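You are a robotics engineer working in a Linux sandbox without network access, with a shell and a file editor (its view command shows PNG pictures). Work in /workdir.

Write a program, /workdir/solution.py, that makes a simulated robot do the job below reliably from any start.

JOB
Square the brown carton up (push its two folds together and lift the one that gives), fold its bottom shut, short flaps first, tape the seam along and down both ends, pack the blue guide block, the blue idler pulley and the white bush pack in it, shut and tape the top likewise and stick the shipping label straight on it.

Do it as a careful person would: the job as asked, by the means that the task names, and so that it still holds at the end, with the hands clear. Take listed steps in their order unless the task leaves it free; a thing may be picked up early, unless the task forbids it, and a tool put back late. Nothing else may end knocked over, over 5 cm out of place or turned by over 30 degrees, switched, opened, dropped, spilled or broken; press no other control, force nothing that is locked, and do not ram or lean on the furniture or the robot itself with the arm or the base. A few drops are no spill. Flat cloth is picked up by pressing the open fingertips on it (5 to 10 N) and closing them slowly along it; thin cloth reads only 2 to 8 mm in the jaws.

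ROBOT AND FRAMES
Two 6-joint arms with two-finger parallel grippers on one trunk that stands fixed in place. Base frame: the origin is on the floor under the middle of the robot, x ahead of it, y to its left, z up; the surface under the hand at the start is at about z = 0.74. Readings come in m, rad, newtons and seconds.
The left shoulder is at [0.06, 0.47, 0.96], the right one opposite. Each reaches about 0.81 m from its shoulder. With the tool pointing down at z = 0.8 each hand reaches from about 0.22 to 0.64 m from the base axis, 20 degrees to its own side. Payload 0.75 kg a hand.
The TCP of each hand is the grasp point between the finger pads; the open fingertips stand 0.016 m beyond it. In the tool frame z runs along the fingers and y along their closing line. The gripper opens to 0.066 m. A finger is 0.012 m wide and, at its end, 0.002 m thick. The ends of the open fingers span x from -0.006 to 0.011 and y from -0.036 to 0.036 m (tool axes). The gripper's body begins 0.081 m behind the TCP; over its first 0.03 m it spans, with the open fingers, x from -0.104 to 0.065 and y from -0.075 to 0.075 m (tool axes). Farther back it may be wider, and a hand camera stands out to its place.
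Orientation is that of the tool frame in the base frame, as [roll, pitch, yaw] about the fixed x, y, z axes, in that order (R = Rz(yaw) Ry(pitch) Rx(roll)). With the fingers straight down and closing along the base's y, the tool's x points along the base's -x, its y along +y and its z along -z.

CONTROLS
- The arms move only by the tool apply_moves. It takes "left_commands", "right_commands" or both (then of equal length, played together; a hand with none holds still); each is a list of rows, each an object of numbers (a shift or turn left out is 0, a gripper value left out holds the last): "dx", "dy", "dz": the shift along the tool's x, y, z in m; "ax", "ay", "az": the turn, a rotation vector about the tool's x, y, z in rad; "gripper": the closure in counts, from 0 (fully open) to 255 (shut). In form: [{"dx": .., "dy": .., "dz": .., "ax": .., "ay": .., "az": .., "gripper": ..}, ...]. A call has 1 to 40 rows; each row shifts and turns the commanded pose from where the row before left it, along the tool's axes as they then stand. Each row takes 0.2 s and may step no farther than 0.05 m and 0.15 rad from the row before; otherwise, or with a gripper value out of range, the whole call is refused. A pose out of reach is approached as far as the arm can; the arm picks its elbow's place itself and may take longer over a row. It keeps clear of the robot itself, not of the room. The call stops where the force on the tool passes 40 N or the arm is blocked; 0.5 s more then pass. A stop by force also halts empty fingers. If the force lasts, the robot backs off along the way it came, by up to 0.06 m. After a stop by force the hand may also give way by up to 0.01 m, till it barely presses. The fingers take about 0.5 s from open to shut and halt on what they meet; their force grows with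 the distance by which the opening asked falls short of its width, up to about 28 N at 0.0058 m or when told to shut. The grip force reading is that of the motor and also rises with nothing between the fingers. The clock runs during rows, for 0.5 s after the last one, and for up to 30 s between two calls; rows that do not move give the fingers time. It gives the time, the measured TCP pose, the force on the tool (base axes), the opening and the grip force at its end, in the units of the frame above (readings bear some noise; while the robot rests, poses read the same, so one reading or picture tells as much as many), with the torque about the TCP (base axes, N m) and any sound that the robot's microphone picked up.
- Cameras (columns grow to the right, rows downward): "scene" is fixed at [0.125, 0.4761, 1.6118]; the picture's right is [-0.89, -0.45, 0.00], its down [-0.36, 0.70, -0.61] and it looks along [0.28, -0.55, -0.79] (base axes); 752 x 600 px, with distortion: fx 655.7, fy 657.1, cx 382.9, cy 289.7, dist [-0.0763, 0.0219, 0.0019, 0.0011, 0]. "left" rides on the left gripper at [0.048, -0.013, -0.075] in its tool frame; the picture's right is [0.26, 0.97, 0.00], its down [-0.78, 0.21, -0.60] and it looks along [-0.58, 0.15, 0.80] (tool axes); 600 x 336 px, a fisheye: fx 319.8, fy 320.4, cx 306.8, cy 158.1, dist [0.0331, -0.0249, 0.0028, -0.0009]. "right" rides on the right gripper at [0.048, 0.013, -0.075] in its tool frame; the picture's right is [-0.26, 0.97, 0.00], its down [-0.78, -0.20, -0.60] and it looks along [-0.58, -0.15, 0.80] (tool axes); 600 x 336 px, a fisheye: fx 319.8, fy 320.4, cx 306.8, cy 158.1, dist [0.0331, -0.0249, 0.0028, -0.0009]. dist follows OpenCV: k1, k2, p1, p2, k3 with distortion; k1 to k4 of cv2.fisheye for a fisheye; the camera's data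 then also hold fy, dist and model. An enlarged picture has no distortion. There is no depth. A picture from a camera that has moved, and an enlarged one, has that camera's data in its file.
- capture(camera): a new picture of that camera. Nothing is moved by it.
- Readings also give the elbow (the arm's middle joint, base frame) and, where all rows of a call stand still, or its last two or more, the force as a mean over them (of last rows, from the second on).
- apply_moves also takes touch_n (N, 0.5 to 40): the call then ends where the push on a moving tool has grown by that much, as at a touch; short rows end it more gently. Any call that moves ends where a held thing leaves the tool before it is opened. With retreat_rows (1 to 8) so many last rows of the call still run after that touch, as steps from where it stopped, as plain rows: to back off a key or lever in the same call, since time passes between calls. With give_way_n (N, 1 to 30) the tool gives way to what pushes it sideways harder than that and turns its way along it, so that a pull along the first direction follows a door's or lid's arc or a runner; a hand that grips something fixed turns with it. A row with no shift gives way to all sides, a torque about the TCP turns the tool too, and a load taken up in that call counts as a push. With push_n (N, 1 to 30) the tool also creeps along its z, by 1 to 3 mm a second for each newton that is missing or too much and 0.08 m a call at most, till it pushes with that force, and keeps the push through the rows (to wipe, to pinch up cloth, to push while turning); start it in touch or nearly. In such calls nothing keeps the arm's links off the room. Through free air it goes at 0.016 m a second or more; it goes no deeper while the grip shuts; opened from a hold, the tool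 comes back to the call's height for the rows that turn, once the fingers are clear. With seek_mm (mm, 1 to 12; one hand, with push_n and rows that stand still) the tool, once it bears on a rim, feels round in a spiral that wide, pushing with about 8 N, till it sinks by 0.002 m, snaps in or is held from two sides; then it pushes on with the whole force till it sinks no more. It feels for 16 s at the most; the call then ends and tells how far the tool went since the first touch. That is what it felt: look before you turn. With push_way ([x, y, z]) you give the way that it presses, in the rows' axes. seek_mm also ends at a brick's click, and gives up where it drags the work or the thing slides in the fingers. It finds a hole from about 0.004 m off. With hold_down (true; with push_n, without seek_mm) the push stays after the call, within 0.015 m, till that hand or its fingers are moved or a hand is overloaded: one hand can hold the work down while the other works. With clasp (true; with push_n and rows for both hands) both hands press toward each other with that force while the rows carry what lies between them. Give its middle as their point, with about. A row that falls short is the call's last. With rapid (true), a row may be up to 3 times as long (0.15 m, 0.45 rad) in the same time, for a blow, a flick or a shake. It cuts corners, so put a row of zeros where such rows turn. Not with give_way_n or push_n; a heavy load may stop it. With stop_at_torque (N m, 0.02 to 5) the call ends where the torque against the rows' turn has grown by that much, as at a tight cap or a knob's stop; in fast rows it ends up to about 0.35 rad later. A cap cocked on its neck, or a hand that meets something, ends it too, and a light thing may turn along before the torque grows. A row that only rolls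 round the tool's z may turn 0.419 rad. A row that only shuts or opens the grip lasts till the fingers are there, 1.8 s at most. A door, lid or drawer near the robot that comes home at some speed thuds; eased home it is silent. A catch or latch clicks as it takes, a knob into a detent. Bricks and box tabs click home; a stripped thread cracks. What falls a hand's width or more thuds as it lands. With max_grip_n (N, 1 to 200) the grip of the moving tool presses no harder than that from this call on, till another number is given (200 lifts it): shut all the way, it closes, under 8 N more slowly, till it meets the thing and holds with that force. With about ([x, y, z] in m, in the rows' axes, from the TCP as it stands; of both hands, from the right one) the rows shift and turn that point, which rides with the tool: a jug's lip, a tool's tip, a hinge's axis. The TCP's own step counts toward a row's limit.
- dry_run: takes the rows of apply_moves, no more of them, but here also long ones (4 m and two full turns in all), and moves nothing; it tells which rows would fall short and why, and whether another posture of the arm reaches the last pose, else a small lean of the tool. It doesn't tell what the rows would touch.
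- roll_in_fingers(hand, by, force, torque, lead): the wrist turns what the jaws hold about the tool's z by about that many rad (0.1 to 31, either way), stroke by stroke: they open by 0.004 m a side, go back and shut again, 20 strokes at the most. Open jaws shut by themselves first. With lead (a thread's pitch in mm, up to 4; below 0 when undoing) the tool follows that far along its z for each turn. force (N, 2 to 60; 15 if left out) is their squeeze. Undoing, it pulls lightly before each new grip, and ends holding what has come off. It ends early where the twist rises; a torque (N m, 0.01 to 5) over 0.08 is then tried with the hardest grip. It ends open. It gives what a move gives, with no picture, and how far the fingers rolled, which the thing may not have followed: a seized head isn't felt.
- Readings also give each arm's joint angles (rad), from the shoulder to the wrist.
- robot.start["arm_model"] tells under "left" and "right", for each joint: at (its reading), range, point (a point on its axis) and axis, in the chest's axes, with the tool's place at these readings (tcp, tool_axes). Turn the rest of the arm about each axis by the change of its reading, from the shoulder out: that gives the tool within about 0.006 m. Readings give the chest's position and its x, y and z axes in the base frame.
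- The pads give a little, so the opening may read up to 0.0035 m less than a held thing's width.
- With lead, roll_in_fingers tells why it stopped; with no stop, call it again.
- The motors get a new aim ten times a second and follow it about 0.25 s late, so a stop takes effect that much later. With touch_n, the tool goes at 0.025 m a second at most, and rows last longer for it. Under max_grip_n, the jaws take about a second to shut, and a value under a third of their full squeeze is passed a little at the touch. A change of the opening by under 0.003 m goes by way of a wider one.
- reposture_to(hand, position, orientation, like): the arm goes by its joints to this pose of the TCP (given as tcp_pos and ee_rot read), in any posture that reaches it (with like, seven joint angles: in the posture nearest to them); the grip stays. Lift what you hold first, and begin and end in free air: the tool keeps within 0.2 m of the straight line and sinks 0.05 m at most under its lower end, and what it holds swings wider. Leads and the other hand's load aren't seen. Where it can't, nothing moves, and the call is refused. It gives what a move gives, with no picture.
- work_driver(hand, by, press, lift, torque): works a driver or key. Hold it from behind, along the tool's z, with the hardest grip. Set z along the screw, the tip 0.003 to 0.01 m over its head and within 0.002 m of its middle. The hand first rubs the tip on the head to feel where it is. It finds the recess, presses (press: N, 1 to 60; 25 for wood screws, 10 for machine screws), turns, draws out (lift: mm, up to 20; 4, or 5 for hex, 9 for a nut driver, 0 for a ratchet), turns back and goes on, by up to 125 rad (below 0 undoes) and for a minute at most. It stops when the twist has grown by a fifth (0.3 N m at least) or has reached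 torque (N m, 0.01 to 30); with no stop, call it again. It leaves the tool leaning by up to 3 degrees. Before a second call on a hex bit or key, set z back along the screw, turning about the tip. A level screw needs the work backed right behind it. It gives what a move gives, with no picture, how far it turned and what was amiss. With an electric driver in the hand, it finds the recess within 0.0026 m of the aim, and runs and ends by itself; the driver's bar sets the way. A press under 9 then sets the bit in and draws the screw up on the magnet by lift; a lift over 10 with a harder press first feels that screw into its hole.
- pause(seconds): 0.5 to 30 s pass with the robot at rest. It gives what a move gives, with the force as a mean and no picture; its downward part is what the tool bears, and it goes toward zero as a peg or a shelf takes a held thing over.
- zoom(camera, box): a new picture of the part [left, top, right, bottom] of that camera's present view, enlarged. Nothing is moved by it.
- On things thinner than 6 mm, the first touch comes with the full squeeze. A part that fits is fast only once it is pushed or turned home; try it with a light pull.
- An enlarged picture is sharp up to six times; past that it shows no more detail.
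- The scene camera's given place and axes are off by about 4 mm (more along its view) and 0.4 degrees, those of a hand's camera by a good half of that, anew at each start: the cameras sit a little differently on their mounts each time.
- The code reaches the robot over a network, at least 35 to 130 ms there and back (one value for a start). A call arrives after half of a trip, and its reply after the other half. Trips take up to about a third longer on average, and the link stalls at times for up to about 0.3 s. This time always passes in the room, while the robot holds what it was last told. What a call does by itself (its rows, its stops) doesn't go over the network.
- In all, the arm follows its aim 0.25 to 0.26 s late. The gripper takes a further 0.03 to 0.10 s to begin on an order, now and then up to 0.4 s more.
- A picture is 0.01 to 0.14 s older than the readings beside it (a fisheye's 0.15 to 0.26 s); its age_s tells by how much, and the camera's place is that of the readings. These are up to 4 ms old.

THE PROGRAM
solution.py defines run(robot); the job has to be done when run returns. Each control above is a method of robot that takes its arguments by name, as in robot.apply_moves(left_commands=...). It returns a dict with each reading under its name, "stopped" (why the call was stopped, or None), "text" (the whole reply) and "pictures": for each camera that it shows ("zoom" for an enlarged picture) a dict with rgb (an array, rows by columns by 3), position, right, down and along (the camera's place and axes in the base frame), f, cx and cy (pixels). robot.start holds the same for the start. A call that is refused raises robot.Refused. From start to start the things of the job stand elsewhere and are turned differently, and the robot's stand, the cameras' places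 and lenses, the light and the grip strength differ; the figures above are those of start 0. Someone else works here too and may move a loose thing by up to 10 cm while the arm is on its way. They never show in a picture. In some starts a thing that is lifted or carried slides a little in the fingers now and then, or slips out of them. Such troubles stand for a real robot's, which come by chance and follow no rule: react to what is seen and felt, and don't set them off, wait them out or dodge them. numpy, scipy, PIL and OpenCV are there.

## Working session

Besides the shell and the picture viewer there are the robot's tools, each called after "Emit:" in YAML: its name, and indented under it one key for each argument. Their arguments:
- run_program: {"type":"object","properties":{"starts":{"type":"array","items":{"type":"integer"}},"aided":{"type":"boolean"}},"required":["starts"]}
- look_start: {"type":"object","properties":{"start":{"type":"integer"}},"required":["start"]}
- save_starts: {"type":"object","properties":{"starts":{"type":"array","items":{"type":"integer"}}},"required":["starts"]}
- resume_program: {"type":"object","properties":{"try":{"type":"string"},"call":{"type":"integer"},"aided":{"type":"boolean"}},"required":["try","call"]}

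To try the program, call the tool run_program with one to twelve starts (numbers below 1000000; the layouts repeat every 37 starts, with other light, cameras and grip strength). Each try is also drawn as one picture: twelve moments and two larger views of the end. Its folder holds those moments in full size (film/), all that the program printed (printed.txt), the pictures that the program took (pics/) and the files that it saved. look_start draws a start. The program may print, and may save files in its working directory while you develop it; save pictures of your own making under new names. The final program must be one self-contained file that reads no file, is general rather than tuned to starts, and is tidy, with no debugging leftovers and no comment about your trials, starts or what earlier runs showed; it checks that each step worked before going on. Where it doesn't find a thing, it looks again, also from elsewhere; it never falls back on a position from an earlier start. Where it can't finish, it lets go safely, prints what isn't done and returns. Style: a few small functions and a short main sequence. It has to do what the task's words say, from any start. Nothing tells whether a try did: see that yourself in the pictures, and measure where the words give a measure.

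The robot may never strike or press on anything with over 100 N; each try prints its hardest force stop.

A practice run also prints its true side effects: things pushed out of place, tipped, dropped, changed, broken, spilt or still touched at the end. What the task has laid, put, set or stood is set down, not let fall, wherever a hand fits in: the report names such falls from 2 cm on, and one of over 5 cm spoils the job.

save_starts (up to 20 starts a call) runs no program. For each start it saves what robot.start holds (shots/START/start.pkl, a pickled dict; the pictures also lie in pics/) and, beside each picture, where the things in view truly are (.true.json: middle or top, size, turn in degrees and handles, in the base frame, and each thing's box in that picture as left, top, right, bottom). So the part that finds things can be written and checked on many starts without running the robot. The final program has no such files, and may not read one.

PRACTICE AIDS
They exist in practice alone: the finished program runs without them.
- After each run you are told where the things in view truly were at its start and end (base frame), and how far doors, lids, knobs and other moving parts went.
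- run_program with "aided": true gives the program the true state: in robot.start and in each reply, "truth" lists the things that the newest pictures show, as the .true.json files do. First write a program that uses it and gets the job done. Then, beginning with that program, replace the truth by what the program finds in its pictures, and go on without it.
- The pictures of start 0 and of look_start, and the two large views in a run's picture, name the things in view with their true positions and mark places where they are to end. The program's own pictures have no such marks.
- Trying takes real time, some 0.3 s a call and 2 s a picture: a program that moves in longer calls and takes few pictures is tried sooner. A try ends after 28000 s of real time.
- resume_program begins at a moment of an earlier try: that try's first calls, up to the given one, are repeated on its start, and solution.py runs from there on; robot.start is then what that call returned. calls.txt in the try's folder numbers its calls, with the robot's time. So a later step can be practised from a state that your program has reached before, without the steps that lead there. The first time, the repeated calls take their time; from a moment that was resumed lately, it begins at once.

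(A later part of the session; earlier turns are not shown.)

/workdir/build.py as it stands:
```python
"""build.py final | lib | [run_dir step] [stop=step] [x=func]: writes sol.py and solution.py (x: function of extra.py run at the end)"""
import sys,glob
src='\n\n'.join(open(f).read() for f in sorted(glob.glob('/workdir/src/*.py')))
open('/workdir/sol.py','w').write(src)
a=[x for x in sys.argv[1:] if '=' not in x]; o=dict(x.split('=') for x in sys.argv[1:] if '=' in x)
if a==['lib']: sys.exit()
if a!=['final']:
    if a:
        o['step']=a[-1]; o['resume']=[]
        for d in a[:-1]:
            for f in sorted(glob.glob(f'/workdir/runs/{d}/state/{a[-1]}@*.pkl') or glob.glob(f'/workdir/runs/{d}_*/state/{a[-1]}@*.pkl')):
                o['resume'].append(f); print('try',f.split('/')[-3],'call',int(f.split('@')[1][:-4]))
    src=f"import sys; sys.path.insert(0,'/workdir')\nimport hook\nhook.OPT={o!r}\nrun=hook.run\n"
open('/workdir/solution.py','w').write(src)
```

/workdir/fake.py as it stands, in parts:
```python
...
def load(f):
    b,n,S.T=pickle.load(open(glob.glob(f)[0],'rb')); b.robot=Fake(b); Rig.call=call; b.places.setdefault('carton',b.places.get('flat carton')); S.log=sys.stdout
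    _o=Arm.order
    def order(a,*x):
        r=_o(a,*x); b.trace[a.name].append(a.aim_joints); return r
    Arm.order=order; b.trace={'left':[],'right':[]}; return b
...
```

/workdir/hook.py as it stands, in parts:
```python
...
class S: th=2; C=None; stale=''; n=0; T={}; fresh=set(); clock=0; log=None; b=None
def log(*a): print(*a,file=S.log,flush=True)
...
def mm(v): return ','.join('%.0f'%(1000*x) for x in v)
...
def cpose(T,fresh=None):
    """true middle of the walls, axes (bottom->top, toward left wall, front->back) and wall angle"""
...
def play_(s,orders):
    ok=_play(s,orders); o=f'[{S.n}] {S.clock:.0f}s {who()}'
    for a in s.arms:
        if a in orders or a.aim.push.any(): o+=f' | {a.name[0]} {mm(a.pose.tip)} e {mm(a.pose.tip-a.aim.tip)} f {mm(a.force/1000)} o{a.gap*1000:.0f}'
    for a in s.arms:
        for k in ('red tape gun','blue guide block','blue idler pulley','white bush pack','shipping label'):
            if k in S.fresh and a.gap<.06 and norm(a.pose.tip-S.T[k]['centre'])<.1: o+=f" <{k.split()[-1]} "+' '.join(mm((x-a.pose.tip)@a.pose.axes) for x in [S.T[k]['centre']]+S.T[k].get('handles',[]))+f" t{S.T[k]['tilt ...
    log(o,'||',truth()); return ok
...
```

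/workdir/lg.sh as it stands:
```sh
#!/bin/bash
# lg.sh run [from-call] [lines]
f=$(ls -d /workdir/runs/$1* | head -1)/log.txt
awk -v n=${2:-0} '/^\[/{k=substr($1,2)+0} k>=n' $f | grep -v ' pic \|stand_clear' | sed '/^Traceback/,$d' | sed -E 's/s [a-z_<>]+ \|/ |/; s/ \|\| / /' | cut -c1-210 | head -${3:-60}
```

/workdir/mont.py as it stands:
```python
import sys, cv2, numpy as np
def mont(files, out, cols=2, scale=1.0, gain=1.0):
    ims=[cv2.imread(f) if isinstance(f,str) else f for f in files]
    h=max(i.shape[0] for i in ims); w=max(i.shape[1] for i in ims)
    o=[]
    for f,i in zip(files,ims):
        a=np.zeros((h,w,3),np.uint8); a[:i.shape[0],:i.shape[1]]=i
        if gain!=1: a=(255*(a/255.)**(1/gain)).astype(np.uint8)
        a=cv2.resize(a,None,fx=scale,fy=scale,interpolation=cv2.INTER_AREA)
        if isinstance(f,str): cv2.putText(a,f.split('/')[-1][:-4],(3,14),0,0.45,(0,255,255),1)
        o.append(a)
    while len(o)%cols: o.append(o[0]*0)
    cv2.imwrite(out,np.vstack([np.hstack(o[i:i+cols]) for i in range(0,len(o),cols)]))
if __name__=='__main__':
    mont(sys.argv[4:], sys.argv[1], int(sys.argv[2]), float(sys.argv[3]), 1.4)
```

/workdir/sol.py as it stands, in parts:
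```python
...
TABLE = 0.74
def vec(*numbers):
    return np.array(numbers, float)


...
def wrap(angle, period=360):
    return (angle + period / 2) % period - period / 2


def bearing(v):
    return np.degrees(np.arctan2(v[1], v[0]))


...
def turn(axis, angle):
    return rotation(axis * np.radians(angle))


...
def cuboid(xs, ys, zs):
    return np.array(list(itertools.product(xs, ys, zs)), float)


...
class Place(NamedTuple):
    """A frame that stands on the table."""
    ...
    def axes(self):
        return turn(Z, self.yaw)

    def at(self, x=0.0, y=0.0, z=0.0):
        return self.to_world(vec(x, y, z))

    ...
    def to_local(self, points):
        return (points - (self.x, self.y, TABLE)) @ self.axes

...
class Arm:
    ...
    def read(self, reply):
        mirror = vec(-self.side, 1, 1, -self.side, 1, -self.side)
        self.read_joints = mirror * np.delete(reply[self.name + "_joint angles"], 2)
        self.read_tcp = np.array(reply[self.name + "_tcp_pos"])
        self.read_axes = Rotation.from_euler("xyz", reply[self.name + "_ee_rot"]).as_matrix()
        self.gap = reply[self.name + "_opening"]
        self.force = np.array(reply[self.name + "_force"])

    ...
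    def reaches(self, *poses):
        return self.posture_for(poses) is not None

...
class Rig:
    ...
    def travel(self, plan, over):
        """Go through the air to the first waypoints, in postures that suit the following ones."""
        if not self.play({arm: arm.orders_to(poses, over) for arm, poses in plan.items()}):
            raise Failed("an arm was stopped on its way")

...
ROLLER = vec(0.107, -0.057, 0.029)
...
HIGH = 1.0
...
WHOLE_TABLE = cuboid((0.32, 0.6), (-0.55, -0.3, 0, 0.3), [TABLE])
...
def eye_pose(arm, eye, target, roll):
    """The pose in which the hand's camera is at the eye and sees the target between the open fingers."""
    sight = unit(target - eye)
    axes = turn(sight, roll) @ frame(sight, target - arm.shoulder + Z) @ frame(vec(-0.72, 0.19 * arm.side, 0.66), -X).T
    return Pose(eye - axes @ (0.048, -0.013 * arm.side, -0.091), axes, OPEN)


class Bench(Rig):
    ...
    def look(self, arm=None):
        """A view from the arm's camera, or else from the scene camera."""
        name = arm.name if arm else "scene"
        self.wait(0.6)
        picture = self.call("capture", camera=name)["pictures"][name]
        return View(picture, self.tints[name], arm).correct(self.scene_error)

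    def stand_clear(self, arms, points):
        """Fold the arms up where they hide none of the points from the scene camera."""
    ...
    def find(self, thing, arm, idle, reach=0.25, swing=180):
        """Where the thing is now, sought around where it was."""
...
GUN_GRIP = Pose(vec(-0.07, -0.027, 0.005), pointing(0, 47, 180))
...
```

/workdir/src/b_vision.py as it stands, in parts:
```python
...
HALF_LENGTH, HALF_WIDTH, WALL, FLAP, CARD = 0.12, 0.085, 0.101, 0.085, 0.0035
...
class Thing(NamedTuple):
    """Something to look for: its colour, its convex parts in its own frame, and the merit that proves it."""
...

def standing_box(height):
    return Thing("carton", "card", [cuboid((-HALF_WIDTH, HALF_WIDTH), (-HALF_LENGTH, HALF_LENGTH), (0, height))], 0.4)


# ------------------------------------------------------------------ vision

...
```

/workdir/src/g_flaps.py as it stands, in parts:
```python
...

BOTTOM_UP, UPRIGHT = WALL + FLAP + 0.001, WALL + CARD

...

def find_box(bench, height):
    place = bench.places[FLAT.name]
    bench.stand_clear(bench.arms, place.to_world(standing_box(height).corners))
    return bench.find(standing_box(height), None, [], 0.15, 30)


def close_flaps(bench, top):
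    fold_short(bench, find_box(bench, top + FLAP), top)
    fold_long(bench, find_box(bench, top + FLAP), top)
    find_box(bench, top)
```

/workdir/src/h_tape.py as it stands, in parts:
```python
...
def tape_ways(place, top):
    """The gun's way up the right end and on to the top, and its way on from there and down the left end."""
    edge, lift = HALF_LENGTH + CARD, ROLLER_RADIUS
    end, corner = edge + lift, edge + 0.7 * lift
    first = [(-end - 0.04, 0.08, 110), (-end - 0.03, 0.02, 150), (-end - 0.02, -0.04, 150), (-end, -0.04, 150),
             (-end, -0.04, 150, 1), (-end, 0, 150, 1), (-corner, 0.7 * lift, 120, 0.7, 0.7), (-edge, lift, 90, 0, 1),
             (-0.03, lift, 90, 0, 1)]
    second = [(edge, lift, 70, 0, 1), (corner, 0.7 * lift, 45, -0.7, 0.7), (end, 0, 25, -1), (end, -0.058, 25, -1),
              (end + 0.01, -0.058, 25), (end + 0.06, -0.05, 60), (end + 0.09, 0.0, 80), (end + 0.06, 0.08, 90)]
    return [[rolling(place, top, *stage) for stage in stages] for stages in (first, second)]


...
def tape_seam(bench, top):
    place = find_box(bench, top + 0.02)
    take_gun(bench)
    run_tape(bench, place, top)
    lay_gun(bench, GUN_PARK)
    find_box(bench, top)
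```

```bash
cd /workdir && ./lg.sh 066 151 80
```

```text
[151] 343 | l 350,-99,1025 e -2,1,-2 f -2,6,-3 o0 | r 450,-208,1026 e 2,-2,-1 f 0,0,-2 o0 C 400,-151,876 y41 up-90 p0 w92 bt-1 lb82 lt1 rb86
    see carton272 400,-156 y40.5 m0.53 ERR -0,-4 y-0.0
[155] 357 | l 491,-81,1049 e 5,1,-0 f 2,-0,1 o0 | r 315,-233,1055 e 1,-4,6 f 2,1,2 o0 C 400,-151,876 y41 up-90 p0 w92 bt-1 lb82 lt1 rb86
[156] 363 | l 426,-136,934 e 3,-0,2 f 3,-4,14 o0 | r 336,-213,925 e 4,1,6 f -1,1,0 o0 C 404,-146,876 y43 up-90 p0 w90 bb90 lb90 lt1 rb90
[158] 370 | l 432,-129,1051 e 1,-1,-7 f 1,-1,-1 o0 | r 315,-231,1074 e 1,-2,5 f -0,0,-1 o0 C 403,-146,876 y43 up-90 p0 w90 bb51 lb87 lt1 rb87
[159] 372 | l 490,-80,1050 e 5,3,1 f -6,6,-2 o0 | r 315,-229,1055 e 1,-0,6 f -0,1,1 o0 C 403,-147,876 y43 up-90 p-0 w90 bb51 ft1 lb87 rb87
[160] 378 | l 467,-98,915 e -1,-1,-4 f 0,-1,2 o0 | r 378,-174,936 e 1,1,4 f 1,2,13 o0 C 392,-156,876 y42 up-90 p-0 w90 bb50 fb90 ft5 lb90 rb90
[162] 385 | l 487,-83,1065 e 2,-1,-4 f 1,-0,-2 o0 | r 369,-184,1061 e 0,-2,3 f 0,1,-2 o0 C 397,-152,876 y42 up-90 p-0 w90 bb50 fb51 ft1 lb87 rb87
    see carton187 395,-151 y41.5 m0.71 ERR -1,1 y-0.6
===== 7 tape the bottom
    see carton207 393,-161 y41.5 m0.73 ERR -4,-9 y-0.6
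[171] 404 | r 434,-565,944 e 2,-1,3 f -2,2,0 o66 C 397,-152,876 y42 up-90 p0 w90 fb51 ft1 rb87
    see tape gun53 518,-606 y0.5 m0.72 ERR 4,-0 y0.5
[174] 411 | r 452,-635,866 e 4,-1,1 f -0,-1,1 o50 C 397,-152,876 y42 up-90 p-0 w90 ft1 rb87
[175] 413 | r 453,-635,746 e 5,-1,1 f -1,1,2 o50 <gun 37,-19,4 -30,-2,-60 t0> C 397,-152,876 y42 up-90 p-0 w90 ft1
[176] 417 | r 452,-634,847 e 4,-0,2 f 1,-2,-6 o22 <gun 36,-20,6 -26,-3,-64 t4> C 397,-152,876 y42 up-90 p-0 w90 ft1 rb87
[177] 420 | l 346,-109,1024 e -1,-0,1 f -2,5,-1 o66 | r 452,-635,848 e 4,-1,3 f 2,-2,-6 o22 <gun 37,-20,6 -25,-2,-63 t4> C 397,-152,876 y42 up-90 p0 w90 bb50 fb51 ft1 lb87 lt1 rb87
[178] 421 | l 346,-109,1023 e -1,-0,-0 f -3,6,-1 o66 | r 452,-635,848 e 4,-1,3 f 1,-1,-6 o22 <gun 37,-20,6 -25,-2,-63 t4> C 397,-152,876 y42 up-90 p0 w90 bb50 fb51 ft1 lb87 lt1 rb87
[179] 422 | l 346,-109,985 e -1,-0,2 f -0,0,2 o66 | r 453,-635,849 e 4,-1,4 f 2,-1,-5 o22 <gun 36,-20,7 -26,-3,-63 t4> C 397,-152,876 y42 up-90 p0 w90 bb50 fb51 ft1 lb87 lt1 rb87
[180] 424 | l 346,-104,934 e -1,4,-19 f 1,-3,13 o64 | r 453,-635,849 e 4,-1,4 f 2,-1,-5 o22 <gun 37,-20,6 -25,-2,-64 t4> C 397,-152,876 y42 up-90 p0 w90 bb90 fb90 ft1 lb90 lt1 rb90
[181] 425 | l 342,-108,934 e -4,0,1 f -5,4,28 o65 | r 453,-635,849 e 4,-1,4 f 1,-1,-6 o22 <gun 37,-20,6 -25,-3,-64 t4> C 394,-156,876 y42 up-90 p0 w90 bb90 bt-2 fb90 ft4 lb90 lt1 rb90
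[183] 435 | l 342,-109,933 e -5,-0,-0 f -2,1,24 o65 | r 590,-348,1159 e 3,-4,-6 f -5,0,-7 o22 <gun 37,-15,14 -25,3,-56 t95> C 393,-157,876 y42 up-90 p-0 w89 bb90 bt-3 fb90 ft5 lb90 lt1 rb90
[184] 436 | l 342,-109,933 e -5,-1,0 f -2,1,25 o65 | r 590,-349,1165 e 3,-5,-1 f -4,1,-7 o22 <gun 37,-14,15 -24,3,-55 t95> C 393,-157,876 y42 up-90 p-0 w89 bb90 bt-3 fb90 ft5 lb90 lt1 rb90
[185] 439 | l 342,-109,933 e -5,-1,0 f -2,1,24 o65 | r 636,-398,1015 e 3,-2,3 f -6,1,-4 o22 <gun 38,-17,15 -23,1,-56 t93> C 393,-157,876 y42 up-90 p0 w89 bb90 bt-3 fb90 ft5 lb90 lt1 rb90
[186] 441 | l 342,-109,933 e -5,-1,0 f -2,2,25 o65 | r 628,-388,952 e 2,1,0 f 2,-1,-4 o22 <gun 39,-18,14 -23,1,-57 t93> C 393,-157,876 y42 up-90 p-0 w89 bb90 bt-3 fb90 ft5 lb90 lt1 rb90
[187] 442 | l 342,-109,932 e -5,-0,-1 f -1,1,25 o65 | r 616,-374,947 e 3,-0,-4 f 7,-2,-5 o22 <gun 39,-17,14 -23,1,-56 t92> C 393,-157,876 y42 up-90 p-0 w89 bb90 bt-3 fb90 ft5 lb90 lt1 rb90
[188] 443 | l 342,-109,932 e -5,-0,-1 f -3,5,26 o65 | r 615,-373,947 e 2,1,-5 f 6,-6,-6 o22 <gun 38,-17,14 -23,2,-56 t92> C 393,-157,876 y42 up-90 p0 w89 bb90 bt-3 fb90 ft5 lb90 lt1 rb90
  ! call 189 run_tape<tape_seam  {'heard': 'rip'}
[189] 444 | l 342,-109,932 e -5,-0,-1 f -2,2,25 o65 | r 615,-366,986 e 1,8,-6 f 5,-4,-7 o23 <gun 38,-21,13 -25,5,-54 t93> C 393,-157,876 y42 up-90 p0 w89 bb90 bt-3 fb90 ft5 lb90 lt1 rb90
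[190] 447 | l 342,-109,932 e -5,-1,-1 f -2,2,24 o65 | r 573,-323,1067 e -2,8,-10 f 8,-2,-4 o23 <gun 37,-20,13 -25,6,-53 t94> C 393,-157,876 y42 up-90 p-0 w89 bb90 bt-2 fb90 ft5 lb90 lt1 rb90
[191] 449 | l 342,-109,932 e -4,-0,-1 f -1,2,24 o65 | r 516,-265,1107 e 3,-5,-12 f 5,-0,-3 o22 <gun 37,-16,15 -25,6,-55 t94> C 394,-157,876 y42 up-90 p-0 w89 bb90 bt-2 fb90 ft5 lb90 lt1 rb90
  ! call 192 run_tape<tape_seam  {'heard': 'rip, rip'}
[192] 451 | l 342,-109,932 e -4,-0,-1 f -2,0,24 o65 | r 452,-192,1124 e 1,-2,4 f 4,1,4 o23 <gun 38,-20,13 -27,8,-51 t90> C 394,-157,876 y42 up-90 p-0 w89 bb90 bt-2 fb90 ft4 lb90 lt1 rb90
[193] 453 | l 345,-108,980 e -2,1,-3 f 0,0,-2 o66 | r 453,-194,1122 e 2,-4,2 f 2,1,3 o22 <gun 42,-15,13 -28,4,-50 t89> C 397,-153,876 y42 up-90 p0 w89 bb90 fb90 ft1 lb90 lt1 rb90
[194] 454 | l 345,-107,980 e -1,2,-3 f 0,-2,-2 o0 | r 452,-194,1123 e 1,-4,3 f 3,1,2 o22 <gun 42,-15,14 -27,4,-49 t89> C 397,-153,876 y42 up-90 p0 w89 bb90 fb90 ft1 lb90 lt1 rb90
[195] 457 | l 431,-99,985 e 2,4,2 f -5,6,-1 o0 | r 452,-194,1122 e 1,-4,3 f 2,0,3 o22 <gun 42,-14,13 -27,4,-50 t89> C 397,-153,876 y42 up-90 p-0 w89 bb90 fb90 lb90 lt1 rb90
[196] 458 | l 430,-99,935 e 1,3,-18 f 1,-1,11 o0 | r 452,-194,1122 e 1,-4,3 f 2,0,2 o22 <gun 42,-15,13 -27,4,-50 t89> C 397,-153,876 y42 up-90 p0 w89 bb90 fb90 ft2 lb90 lt1 rb90
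[197] 460 | l 431,-103,934 e 3,-0,1 f 3,-4,22 o0 | r 452,-194,1122 e 1,-4,3 f 1,0,0 o22 <gun 42,-15,13 -27,4,-50 t89> C 397,-153,876 y42 up-90 p0 w89 bb90 fb90 lb90 lt1 rb90
  ! call 198 run_tape<tape_seam  {'heard': 'rip, rip, rip'}
[198] 463 | l 431,-103,934 e 2,-0,1 f 3,-4,21 o0 | r 312,-30,1122 e 4,-2,3 f 0,-4,4 o22 <gun 42,-11,12 -26,9,-50 t90> C 397,-153,876 y42 up-90 p0 w89 bb90 fb90 lb90 lt1 rb90
[199] 466 | l 431,-103,934 e 2,-0,1 f 2,-2,21 o0 | r 271,25,1084 e 17,-8,-1 f -0,-4,-0 o22 <gun 41,-12,10 -27,10,-53 t88> C 397,-153,876 y42 up-90 p0 w89 bb90 fb90 lb90 lt1 rb90
  ! call 200 run_tape<tape_seam  {'heard': 'rip'}
[200] 468 | l 431,-103,933 e 2,-0,0 f 2,-2,22 o0 | r 250,58,1033 e 27,-11,2 f -1,-6,-3 o22 <gun 40,-10,9 -27,9,-54 t87> C 397,-153,876 y42 up-90 p0 w89 bb90 fb90 lb90 lt1 rb90
[201] 469 | l 431,-103,933 e 2,-0,0 f 2,-2,21 o0 | r 250,59,983 e 27,-9,10 f -0,1,3 o25 <gun 37,-21,3 -32,17,-50 t75> C 397,-153,876 y42 up-90 p0 w89 bb90 fb90 lb90 lt1 rb90
[202] 470 | l 431,-103,933 e 2,-0,0 f 2,-2,21 o0 | r 217,76,984 e 1,0,11 f 1,-5,2 o26 <gun 37,-22,1 -33,20,-46 t73> C 397,-153,876 y42 up-90 p0 w89 bb90 fb90 lb90 lt1 rb90
  ! call 203 run_tape<tape_seam  {'heard': 'snap'}
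[203] 473 | l 431,-103,934 e 2,0,1 f 1,-2,22 o0 | r 241,48,1055 e 2,-1,8 f -2,8,-7 o23 <gun 55,-1,1 -29,3,-44 t82> C 397,-153,876 y42 up-90 p-0 w89 bb90 fb90 lb90 lt1 rb90
[204] 475 | l 430,-103,934 e 2,-0,1 f 0,-1,22 o0 | r 262,27,1109 e 2,1,0 f 2,6,-2 o22 <gun 53,-7,13 -19,5,-49 t88> C 397,-153,876 y42 up-90 p-0 w89 bb90 fb90 lb90 lt1 rb90
[205] 477 | l 430,-103,934 e 2,-0,1 f 2,-1,22 o0 | r 300,-20,1186 e -0,-0,-0 f 0,1,-6 o22 <gun 51,-7,17 -16,5,-49 t91> C 397,-153,876 y42 up-90 p-0 w89 bb90 fb90 lb90 lt1 rb90
[206] 479 | l 430,-102,978 e 1,1,-5 f 0,-1,-2 o0 | r 300,-20,1186 e -1,-0,0 f 0,2,-5 o22 <gun 51,-8,16 -17,5,-49 t91> C 397,-153,876 y42 up-90 p0 w89 bb90 fb90 lb90 lt1 rb90
[207] 480 | l 431,-101,1014 e 2,2,-9 f 0,-0,-2 o0 | r 300,-21,1187 e -0,-1,1 f 1,1,-6 o22 <gun 51,-8,17 -18,5,-48 t91> C 397,-153,876 y42 up-90 p0 w89 bb90 fb90 lb90 lt1 rb90
[209] 490 | r 451,-636,841 e 1,1,-4 f -1,0,-3 o22 <gun 51,-26,11 -13,1,-55 t7> C 397,-153,876 y42 up-90 p0 w89 bb90 fb90 lb90 lt1 rb90
[210] 493 | r 469,-643,768 e 19,-6,23 f -6,4,25 o22 <gun 22,-20,22 -42,-3,-47 t0> C 397,-153,876 y42 up-90 p0 w89 bb90 fb90 lb90 lt1 rb90
[211] 496 | r 455,-638,866 e 5,-1,1 f -0,-0,-3 o50 C 397,-153,876 y42 up-90 p0 w89 bb90 fb90 lb90 lt1 rb90
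    see carton187 395,-152 y41.0 m0.84 ERR -1,2 y-1.1
DONE 506s call 215 C? 397,-153,876 y42 up-90 p0 w89
```

```bash
cd /workdir && ls runs/066*/my runs/066*/film | tr '\n' ' '; python3 mont.py tmp/a.png 3 0.7 runs/066*/my/m{188,192,201,203}.jpg runs/066*/my/214_scene.png
```

```text
runs/066_start13/film: 00_281s.png 01_299s.png 02_315s.png 03_340s.png 04_352s.png 05_372s.png 06_395s.png 07_417s.png 08_439s.png 09_463s.png 10_505s.png 11_506s.png  runs/066_start13/my: 147_scene.pkl 147_scene.png 154_scene.pkl 154_scene.png 165_scene.pkl 165_scene.png 169_scene.pkl 169_scene.png 173_right.pkl 173_right.png 214_scene.pkl 214_scene.png [ WARN:0@0.010] global loadsave.cpp:275 findDecoder imread_('runs/066*/my/m188.jpg'): can't open/read file: check file path/integrity
[ WARN:0@0.010] global loadsave.cpp:275 findDecoder imread_('runs/066*/my/m192.jpg'): can't open/read file: check file path/integrity
[ WARN:0@0.010] global loadsave.cpp:275 findDecoder imread_('runs/066*/my/m201.jpg'): can't open/read file: check file path/integrity
[ WARN:0@0.010] global loadsave.cpp:275 findDecoder imread_('runs/066*/my/m203.jpg'): can't open/read file: check file path/integrity
Traceback (most recent call last):
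  File "/workdir/mont.py", line 15, in <module>
    mont(sys.argv[4:], sys.argv[1], int(sys.argv[2]), float(sys.argv[3]), 1.4)
    ~~~~^^^^^^^^^^^^^^^^^^^^^^^^^^^^^^^^^^^^^^^^^^^^^^^^^^^^^^^^^^^^^^^^^^^^^^
  File "/workdir/mont.py", line 4, in mont
    h=max(i.shape[0] for i in ims); w=max(i.shape[1] for i in ims)
  File "/workdir/mont.py", line 4, in <genexpr>
    h=max(i.shape[0] for i in ims); w=max(i.shape[1] for i in ims)
          ^^^^^^^
AttributeError: 'NoneType' object has no attribute 'shape'
```

View /workdir/tmp/a.png

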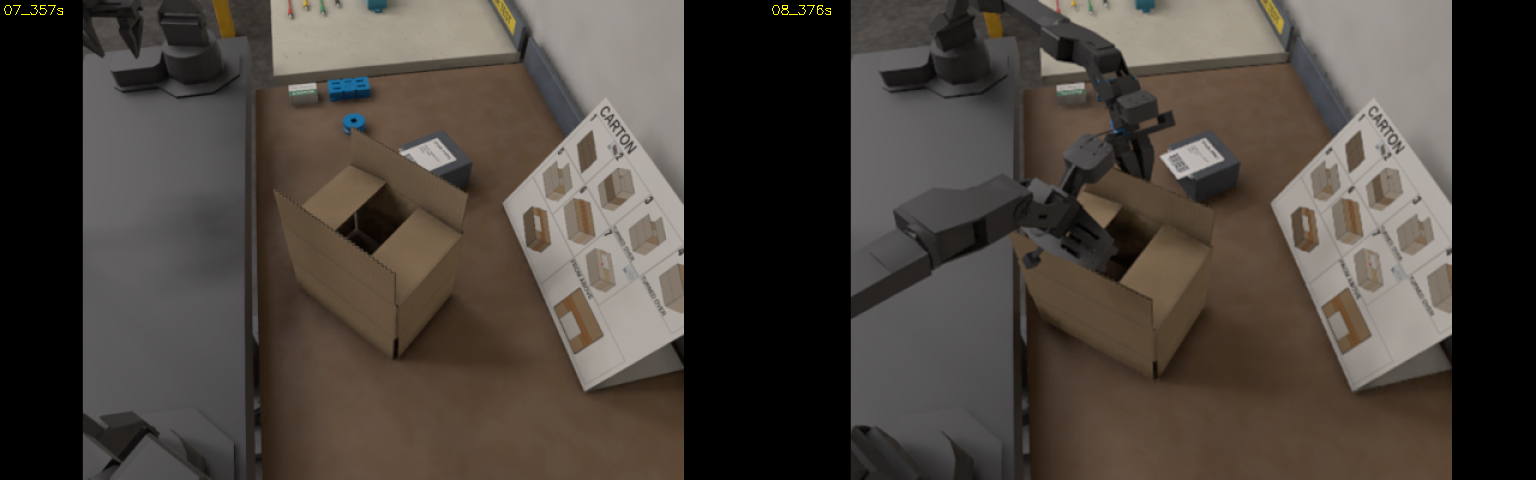

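View /workdir/runs/066_start13/film.png

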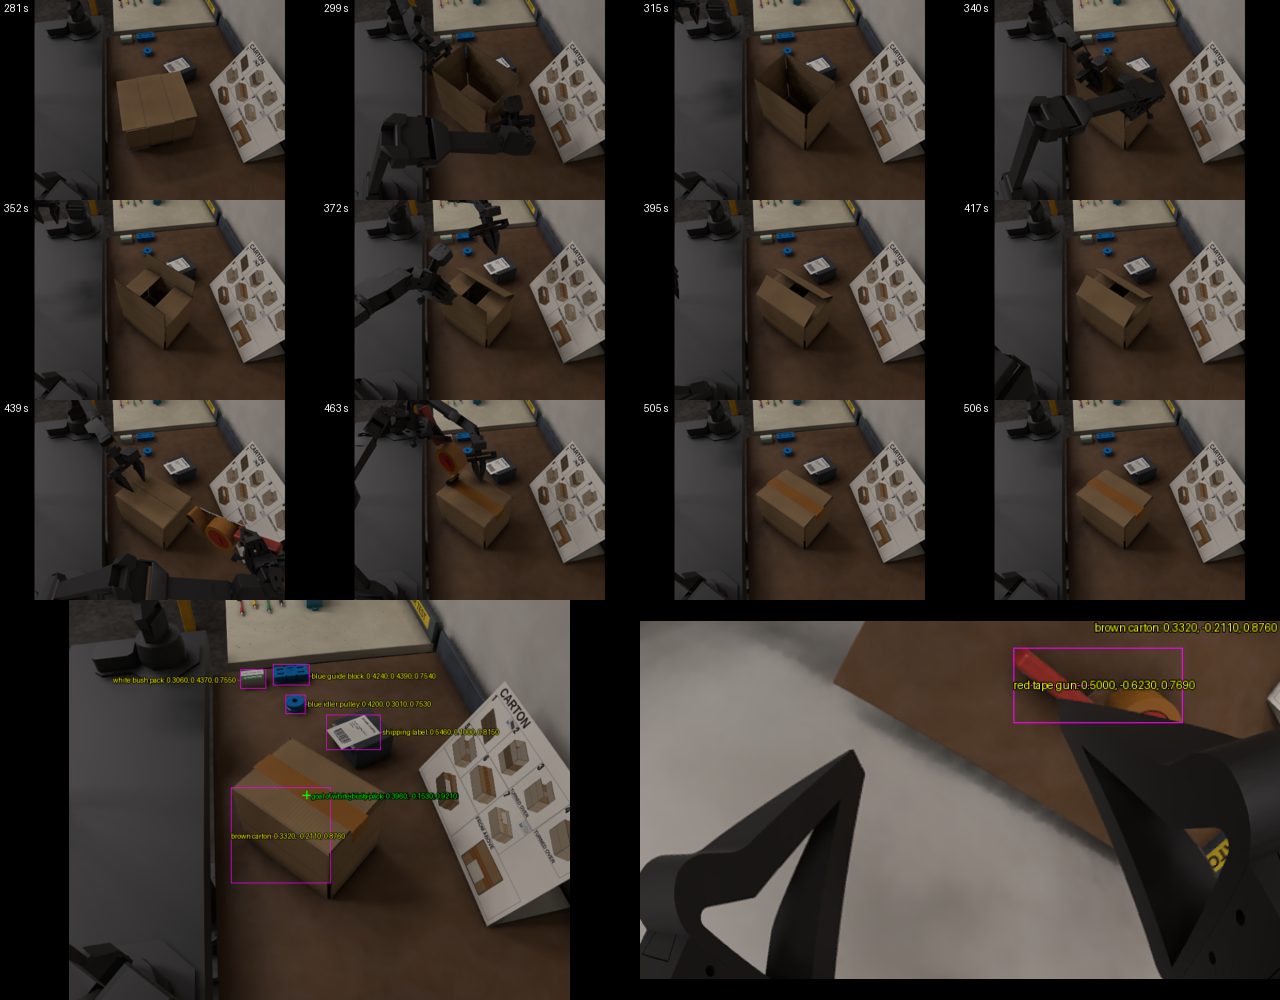

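```bash
cd /workdir && python3 - <<'E'
import cv2,numpy as np
a=cv2.imread('runs/066_start13/my/214_scene.png')[180:480,120:500]
b=cv2.imread('runs/066_start13/film/08_439s.png'); c=cv2.imread('runs/066_start13/film/09_463s.png'); print(b.shape)
h=b.shape[0]
f=lambda x:cv2.resize(x,(int(x.shape[1]*480/x.shape[0]),480),interpolation=cv2.INTER_CUBIC)
o=np.hstack([f(a),f(b[int(h*.35):,int(h*.5):int(h*1.4)])])
cv2.imwrite('tmp/a.png',np.clip(o*1.7,0,255).astype('uint8'))
E
```

```text
(400, 640, 3)
```

View /workdir/tmp/a.png

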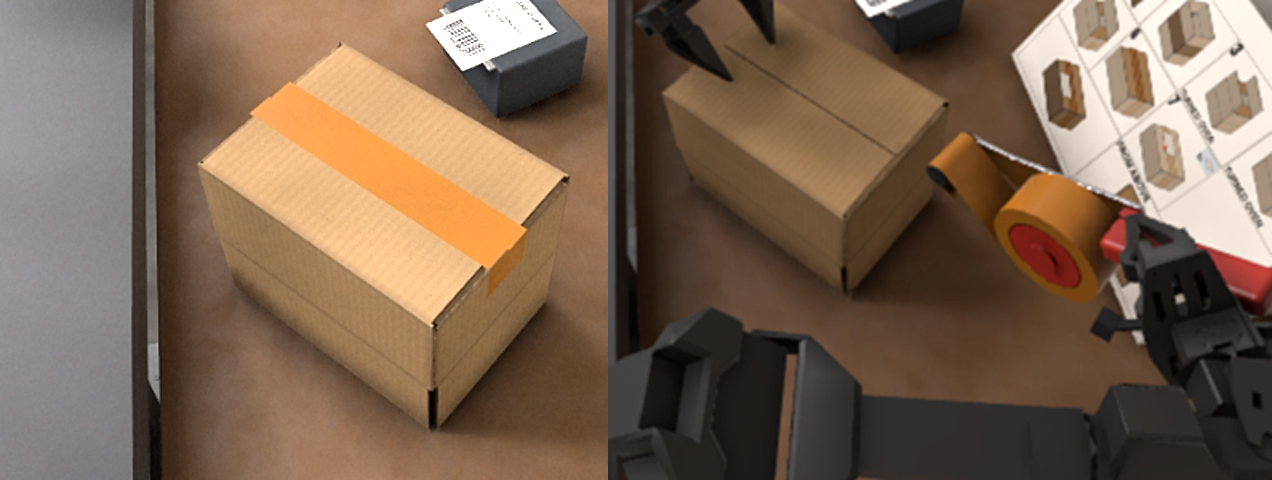

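```bash
cd /workdir && python3 - <<'E'
s=open('src/h_tape.py').read()
a=s.index('    first = ['); d=s.index('    return [[rolling')
s=s[:a]+'''    first = [(-end - 0.04, 0.08, 110), (-end - 0.03, 0.02, 143), (-end - 0.02, -0.05, 143), (-end, -0.05, 143),
             (-end, -0.05, 143, 1.2), (-end, -0.005, 143, 1.2), (-corner, 0.7 * lift, 135, 0.5, 0.7), (-edge, lift, 120, 0, 1),
             (-0.09, lift, 95, 0, 1), (-0.03, lift, 90, 0, 1)]
    second = [(0.07, lift, 75, 0, 1), (edge, lift, 50, 0, 1), (corner, 0.7 * lift, 40, -0.2, 0.8), (end, -0.005, 35, -0.4, 0.4),
              (end, -0.018, 30, -1), (end, -0.065, 30, -1),
              (end + 0.01, -0.065, 30), (end + 0.06, -0.05, 60), (end + 0.09, 0.0, 80), (end + 0.06, 0.08, 90)]
'''+s[d:]
s=s.replace("find_box(bench, top + 0.02)","find_box(bench, top, RIDGE)")
open('src/h_tape.py','w').write(s)
s=open('src/g_flaps.py').read()
s=s.replace("def find_box(bench, height):","def find_box(bench, height, ridge=0):").replace("bench.find(standing_box(height), None","bench.find(standing_box(height, ridge), None").replace("    find_box(bench, top)\n","    find_box(bench, top, RIDGE)\n")
s=s.replace("BOTTOM_UP, UPRIGHT = WALL + FLAP + 0.001, WALL + CARD","BOTTOM_UP, UPRIGHT, RIDGE = WALL + FLAP + 0.001, WALL + CARD, 0.053")
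open('src/g_flaps.py','w').write(s)
s=open('src/b_vision.py').read()
a=s.index('def standing_box'); d=s.index('# ------------------------------------------------------------------ vision')
s=s[:a]+'''def standing_box(height, ridge=0):
    body = cuboid((-HALF_WIDTH, HALF_WIDTH), (-HALF_LENGTH, HALF_LENGTH), (0, height))
    return Thing("carton", "card", [np.vstack([body, cuboid((-0.02, 0.02), (-HALF_LENGTH, HALF_LENGTH), [height + ridge])])], 0.4)


'''+s[d:]
open('src/b_vision.py','w').write(s)
E
cat > extra.py <<'E'
from hook import *
def ends(b,top=BOTTOM_UP):
    p=b.places['carton']
    for a in b.arms:
        t=p.at(0,a.side*.12,top-.04)
        for d,h,x,r in itertools.product((.14,.1),(.12,.16,.2),(0,-.06,-.12,.06),(0,40,-40,90,-90)):
            pose=eye_pose(a,t+p.axes@(x,a.side*d,h),t,r)
            if a.reaches(pose) and pose.tip[2]>TABLE+top+.02: break
        log('eye',d,h,x,r); b.travel({a:[pose]},HIGH); b.look(a); b.stand_clear([a],WHOLE_TABLE)
E
python3 build.py 066 7 fine=run_tape x=ends
```

```text
try 066_start13 call 166
```

Emit:
resume_program:
  try: "066_start13"
  call: 166
  aided: true

```text
start 13: the program ran to its end; ended at 535 s after 61 calls; force stops 0; side effects: none; picture: runs/067_start13/film.png
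truly, at the start (base frame, m): brown carton middle [0.354, -0.172, 0.742], turned 7.0 degrees; blue guide block middle [0.335, 0.077, 0.754], turned 50.0 degrees; brown carton inside top [0.359, -0.217, 0.828], turned 7.0 degrees; blue idler pulley middle [0.42, 0.301, 0.753], turned 165.0 degrees; white bush pack middle [0.368, 0.185, 0.755], turned 169.0 degrees; shipping label middle [0.546, 0.1, 0.815], turned -70.0 degrees; brown carton left wall middle [0.319, -0.176, 0.749], turned to 2.0 degrees (shut 90.0, open 0.0); brown carton left bottom flap middle [0.33, -0.266, 0.749], turned to 0.0 degrees (shut 90.0, open 0.0); brown carton front bottom flap middle [0.365, -0.265, 0.742], turned to 0.0 degrees (shut 90.0, open 0.0); brown carton left top flap middle [0.309, -0.087, 0.749], turned to 0.0 degrees (shut 90.0, open 0.0); brown carton front top flap middle [0.343, -0.079, 0.742], turned to 0.0 degrees (shut 90.0, open 0.0); brown carton back wall middle [0.523, -0.152, 0.752], turned to 178.0 degrees (shut 90.0, open 0.0); brown carton back bottom flap middle [0.534, -0.245, 0.752], turned to 0.0 degrees (shut 90.0, open 0.0); brown carton back top flap middle [0.512, -0.059, 0.752], turned to 0.0 degrees (shut 90.0, open 0.0); red tape gun middle [0.413, -0.453, 0.769], turned 17.0 degrees; label feeder middle [0.571, 0.109, 0.777], turned -70.0 degrees
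truly, at the end (base frame, m): brown carton middle [0.332, -0.212, 0.876], turned -48.0 degrees; blue guide block middle [0.424, 0.439, 0.754], turned 90.0 degrees; brown carton inside top [0.396, -0.154, 0.921], turned -48.0 degrees; blue idler pulley middle [0.42, 0.301, 0.753], turned 165.0 degrees; white bush pack middle [0.306, 0.437, 0.755], turned 180.0 degrees; shipping label middle [0.546, 0.1, 0.815], turned -70.0 degrees; brown carton left bottom flap middle [0.344, -0.096, 0.923], turned to 90.0 degrees (shut 90.0, open 0.0); brown carton front bottom flap middle [0.364, -0.183, 0.927], turned to 90.2 degrees (shut 90.0, open 0.0); brown carton left wall middle [0.315, -0.064, 0.876], turned to 89.4 degrees (shut 90.0, open 0.0); brown carton front top flap middle [0.333, -0.211, 0.783], turned to 2.2 degrees (shut 90.0, open 0.0); brown carton left top flap middle [0.315, -0.065, 0.787], turned to 1.1 degrees (shut 90.0, open 0.0)
truly, parts that move: brown carton left wall turns from 90 (shut) to 0 (open) degrees: 2 at the start, 2 to 92.4 on the way, 89.4 at the end; brown carton left bottom flap turns from 90 (shut) to 0 (open) degrees: 0 at the start, 0 to 137.3 on the way, 90 at the end; brown carton front bottom flap turns from 90 (shut) to 0 (open) degrees: 0 at the start, -0.3 to 90.3 on the way, 90.2 at the end; brown carton left top flap turns from 90 (shut) to 0 (open) degrees: 0 at the start, 0 to 1.2 on the way, 1.1 at the end; brown carton front top flap turns from 90 (shut) to 0 (open) degrees: 0 at the start, 0 to 5.3 on the way, 2.2 at the end; brown carton back wall turns from 90 (shut) to 0 (open) degrees: 178 at the start, 87.6 to 178 on the way, 90.6 at the end; brown carton back bottom flap turns from 90 (shut) to 0 (open) degrees: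 0 at the start, -0.5 to 90.3 on the way, 90.2 at the end; brown carton back top flap turns from 90 (shut) to 0 (open) degrees: 0 at the start, -1.9 to 0.7 on the way, -0.4 at the end
DONE 535s call 227 C 397,-154,876 y42 up-90 p0 w89 fb90 ft2 lb90 lt1
```

```bash
cd /workdir && ./lg.sh 067 0 80 | sed -E 's/\| l [^|]*\| r/| r/; s/ up-90.*//'; python3 mont.py tmp/a.png 2 1.1 $(ls runs/067*/my/*t.png | tail -2)
```

```text
===== 7 tape the bottom
    see carton240 395,-153 y42.0 m0.75 ERR -1,-1 y-0.1
[171] 405 | r 435,-566,944 e 3,-2,3 f -2,0,0 o66 C 397,-152,876 y42
    see tape gun53 518,-606 y0.5 m0.72 ERR 4,-0 y0.5
[174] 411 | r 452,-634,867 e 4,-0,2 f 0,-1,0 o50 C 397,-152,876 y42
[175] 414 | r 454,-634,747 e 5,-0,2 f -2,1,1 o50 <gun 37,-18,4 -31,-2,-60 t0> C 397,-152,876 y42
[176] 417 | r 452,-633,847 e 4,0,2 f 0,-0,-6 o22 <gun 36,-19,6 -26,-2,-64 t5> C 397,-152,876 y42
[177] 421 | r 452,-635,848 e 4,-1,3 f 1,0,-6 o22 <gun 36,-19,7 -26,-2,-63 t5> C 397,-152,876 y42
[178] 422 | r 452,-635,848 e 4,-1,3 f 2,-1,-5 o22 <gun 36,-19,7 -26,-2,-63 t5> C 397,-152,876 y42
[179] 423 | r 452,-635,848 e 4,-1,3 f 1,0,-6 o22 <gun 37,-19,6 -26,-2,-63 t5> C 397,-152,876 y42
[180] 424 | r 453,-635,849 e 4,-1,4 f 1,-0,-5 o22 <gun 36,-19,7 -26,-2,-64 t5> C 397,-152,877 y42
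[181] 425 | r 453,-635,849 e 4,-1,4 f 2,-1,-6 o22 <gun 37,-19,6 -26,-2,-64 t5> C 395,-155,876 y42
[183] 436 | r 593,-339,1161 e 2,-4,-4 f -6,-0,-7 o22 <gun 32,-15,9 -30,2,-61 t94> C 395,-156,876 y42
[184] 436 | r 594,-339,1165 e 3,-4,0 f -4,-0,-7 o22 <gun 32,-15,9 -29,2,-61 t95> C 395,-156,876 y42
[185] 439 | r 633,-383,1033 e 2,-3,2 f -8,2,-6 o22 <gun 34,-16,9 -27,1,-62 t93> C 395,-156,876 y42
[186] 441 | r 627,-374,964 e 2,-1,3 f 1,0,-3 o22 <gun 34,-17,9 -28,1,-61 t93> C 395,-156,876 y42
[187] 442 | r 613,-358,958 e 2,-0,-3 f 7,-2,-6 o22 <gun 33,-17,9 -28,1,-61 t93> C 395,-156,876 y42
[188] 443 | r 612,-354,957 e 1,4,-4 f 11,-6,-5 o23 <gun 33,-18,8 -29,3,-60 t92> C 395,-156,876 y42
[189] 445 | r 611,-346,999 e -1,11,-7 f 5,-4,-7 o24 <gun 33,-21,8 -30,8,-59 t93> C 395,-156,876 y42
[190] 446 | r 599,-335,1032 e -1,10,-11 f 8,-0,-4 o24 <gun 33,-20,8 -28,7,-59 t94> C 395,-156,876 y42
[191] 448 | r 574,-319,1068 e 2,-5,-13 f 6,-0,-4 o22 <gun 34,-17,10 -28,3,-60 t95> C 395,-156,876 y42
  ! call 192 run_tape<tape_seam  {'heard': 'rip'}
[192] 450 | r 512,-253,1112 e 8,-15,-4 f 7,-1,1 o23 <gun 33,-18,10 -30,7,-58 t93> C 395,-156,876 y42
  ! call 193 run_tape<tape_seam  {'heard': 'rip'}
[193] 452 | r 454,-184,1114 e 1,-2,-5 f 4,2,1 o22 <gun 34,-13,10 -31,4,-56 t92> C 395,-156,876 y42
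[194] 453 | r 454,-184,1116 e 1,-2,-4 f 5,2,0 o22 <gun 35,-15,10 -31,4,-56 t92> C 397,-154,876 y42
[195] 454 | r 454,-184,1116 e 1,-2,-3 f 2,1,-0 o22 <gun 36,-15,11 -30,4,-55 t92> C 397,-154,876 y42
[196] 458 | r 454,-184,1115 e 1,-2,-4 f 2,1,-2 o22 <gun 35,-14,11 -31,5,-56 t92> C 396,-154,876 y42
[197] 459 | r 454,-184,1115 e 1,-2,-4 f 2,2,-1 o22 <gun 35,-14,10 -31,5,-56 t92> C 397,-154,876 y42
[198] 460 | r 454,-184,1115 e 1,-2,-4 f 2,1,-2 o22 <gun 35,-14,10 -31,5,-56 t92> C 397,-154,876 y42
  ! call 199 run_tape<tape_seam  {'heard': 'rip, rip'}
[199] 463 | r 355,-73,1118 e -0,-0,-3 f -0,-3,0 o22 <gun 34,-12,10 -30,8,-57 t92> C 397,-154,876 y42
  ! call 200 run_tape<tape_seam  {'heard': 'rip'}
[200] 465 | r 264,23,1086 e -6,1,-12 f -1,-5,-6 o22 <gun 35,-10,9 -31,9,-57 t91> C 397,-154,876 y42
[201] 467 | r 248,46,1066 e 2,-2,-10 f -0,-6,-5 o22 <gun 35,-11,8 -31,9,-58 t91> C 397,-154,876 y42
[202] 468 | r 246,54,1045 e 10,-5,-5 f -0,-7,-5 o22 <gun 35,-10,7 -32,10,-58 t91> C 397,-154,876 y42
[203] 469 | r 244,62,1024 e 15,-6,-2 f -2,-3,-5 o23 <gun 36,-8,7 -32,5,-58 t90> C 397,-154,876 y42
[204] 471 | r 243,62,978 e 14,-5,-0 f -3,3,-2 o23 <gun 38,-7,9 -31,4,-57 t90> C 397,-154,876 y42
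[205] 472 | r 221,75,979 e -1,0,0 f -0,-6,-4 o23 <gun 38,-7,8 -31,4,-57 t91> C 397,-154,876 y42
  ! call 206 run_tape<tape_seam  {'heard': 'snap'}
[206] 474 | r 241,57,1043 e 1,2,-5 f 0,7,-4 o22 <gun 39,-8,11 -27,6,-56 t92> C 397,-154,876 y42
[207] 476 | r 261,33,1107 e 1,1,-2 f 2,6,-3 o22 <gun 39,-9,15 -24,6,-54 t94> C 397,-154,876 y42
[208] 479 | r 300,-12,1185 e -2,1,-1 f 1,3,-5 o22 <gun 40,-9,15 -24,7,-55 t95> C 397,-154,876 y42
[209] 480 | r 299,-13,1188 e -2,0,2 f 1,4,-4 o22 <gun 39,-10,16 -24,5,-54 t95> C 397,-154,876 y42
[210] 481 | r 299,-13,1188 e -2,0,2 f 1,4,-4 o22 <gun 39,-10,16 -24,5,-54 t95> C 397,-154,876 y42
[212] 492 | r 447,-636,844 e -3,1,-1 f -0,1,-4 o22 <gun 41,-19,10 -22,-1,-59 t5> C 397,-154,876 y42
[213] 494 | r 454,-637,746 e 4,-0,1 f -2,2,4 o22 <gun 41,-20,8 -26,-3,-56 t0> C 397,-154,876 y42
[214] 498 | r 453,-636,867 e 3,1,2 f -1,-1,-3 o50 C 397,-154,876 y42
    see carton187 395,-153 y42.5 m0.82 ERR -1,1 y0.4
eye 0.14 0.12 0 -90
[219] 512 | l 249,-42,950 e 1,1,1 f 0,0,1 o66 C 397,-154,876 y42
eye 0.14 0.16 0 -40
[224] 528 | r 537,-324,955 e 3,0,3 f -7,-2,-2 o66 C 397,-155,876 y42
DONE 535s call 227 C 397,-154,876 y42
```

View /workdir/tmp/a.png

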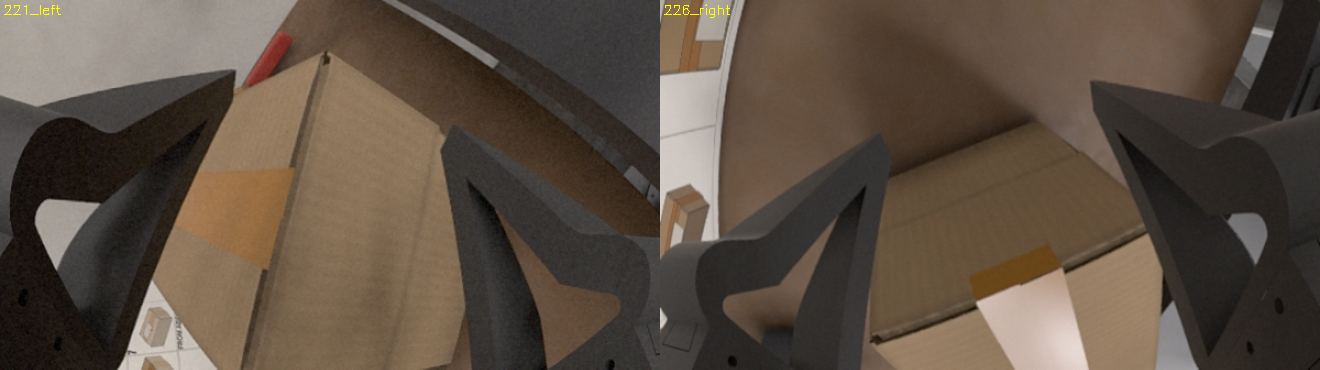

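```bash
cd /workdir && python3 - <<'E'
s=open('hook.py').read()
s=s.replace("""    for a in s.arms:
        for k in ('red tape gun',""","""    g=S.T.get('red tape gun')
    if 'red tape gun' in S.fresh and 60<g['tilt']<120 and cpose(S.T):
        c,R=S.C; P=Place(c[0],c[1],wrap(bearing(R[:,1])-90,180)); h=P.to_local(vec(*g['handles'][0])); d=P.to_local(vec(*g['centre']))-h
        sl=np.degrees(np.arctan2(-d[2],-d[1]))+10.2; r=h+turn(X,sl)@vec(0,-.231,-.03); r[0]=h[0]+2.4*d[0]
        n=P.axes.T@s.right.pose.axes@GUN_GRIP.axes.T@X
        o+=f" ROLLER {mm(r-Z*(c[2]-TABLE+.0525))} sl{sl:.0f} hand{np.degrees(np.arctan2(-n[2],-n[1])):.0f} F {mm(P.axes.T@s.right.force/1000)} t{g['tilt']}"
    else:
      for a in s.arms:
        for k in ('red tape gun',""")
open('hook.py','w').write(s)
E
python3 - <<'E'
import pickle,glob,sys
sys.path.insert(0,'/workdir')
from hook import *
b,n,T=pickle.load(open(glob.glob('/workdir/runs/066_start13/state/7@*')[0],'rb')); print(T['red tape gun'])
E
ls runs/043*/ runs/043*/my runs/047*/my | tr '\n' ' '; grep -h "rip\|snap" runs/04[2-7]*/printed.txt | cut -c1-220 | head -30
```

```text
{'name': 'red tape gun', 'centre': [0.483, -0.616, 0.769], 'size': [0.307, 0.125, 0.058], 'yaw': 0.0, 'tilt': 0, 'foot_top_z': [0.74, 0.798], 'handles': [[0.39, -0.633, 0.769]]}
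runs/043_start14/: calls.txt film film.png my pics printed.txt solution.py state.pkl  runs/043_start14/my: 151_zoom.pkl 151_zoom.png 152_z.pkl 152_z.png 156_zoom.pkl 156_zoom.png 157_z.pkl 157_z.png 158_scene.pkl 158_scene.png  runs/047_start14/my: 190_zoom.pkl 190_zoom.png 196_zoom.pkl 196_zoom.png   ! call 156 None {'heard': 'rip'}
  ! call 157 None {'heard': 'rip'}
  ! call 158 None {'heard': 'rip'}
  ! call 162 None {'heard': 'snap'}
  ! call 146 None {'heard': 'rip'}
  ! call 149 None {'heard': 'rip'}
  ! call 150 None {'heard': 'rip'}
  ! call 153 None {'heard': 'rip'}
  ! call 154 None {'heard': 'rip'}
  ! call 170 None {'heard': 'rip'}
  ! call 171 None {'heard': 'rip, rip'}
  ! call 172 None {'heard': 'rip, rip'}
  ! call 176 None {'heard': 'rip'}
  ! call 195 None {'heard': 'snap'}
  ! call 195 None {'heard': 'snap'}
  ! call 188 None {'heard': 'rip'}
  ! call 195 None {'heard': 'snap'}
```

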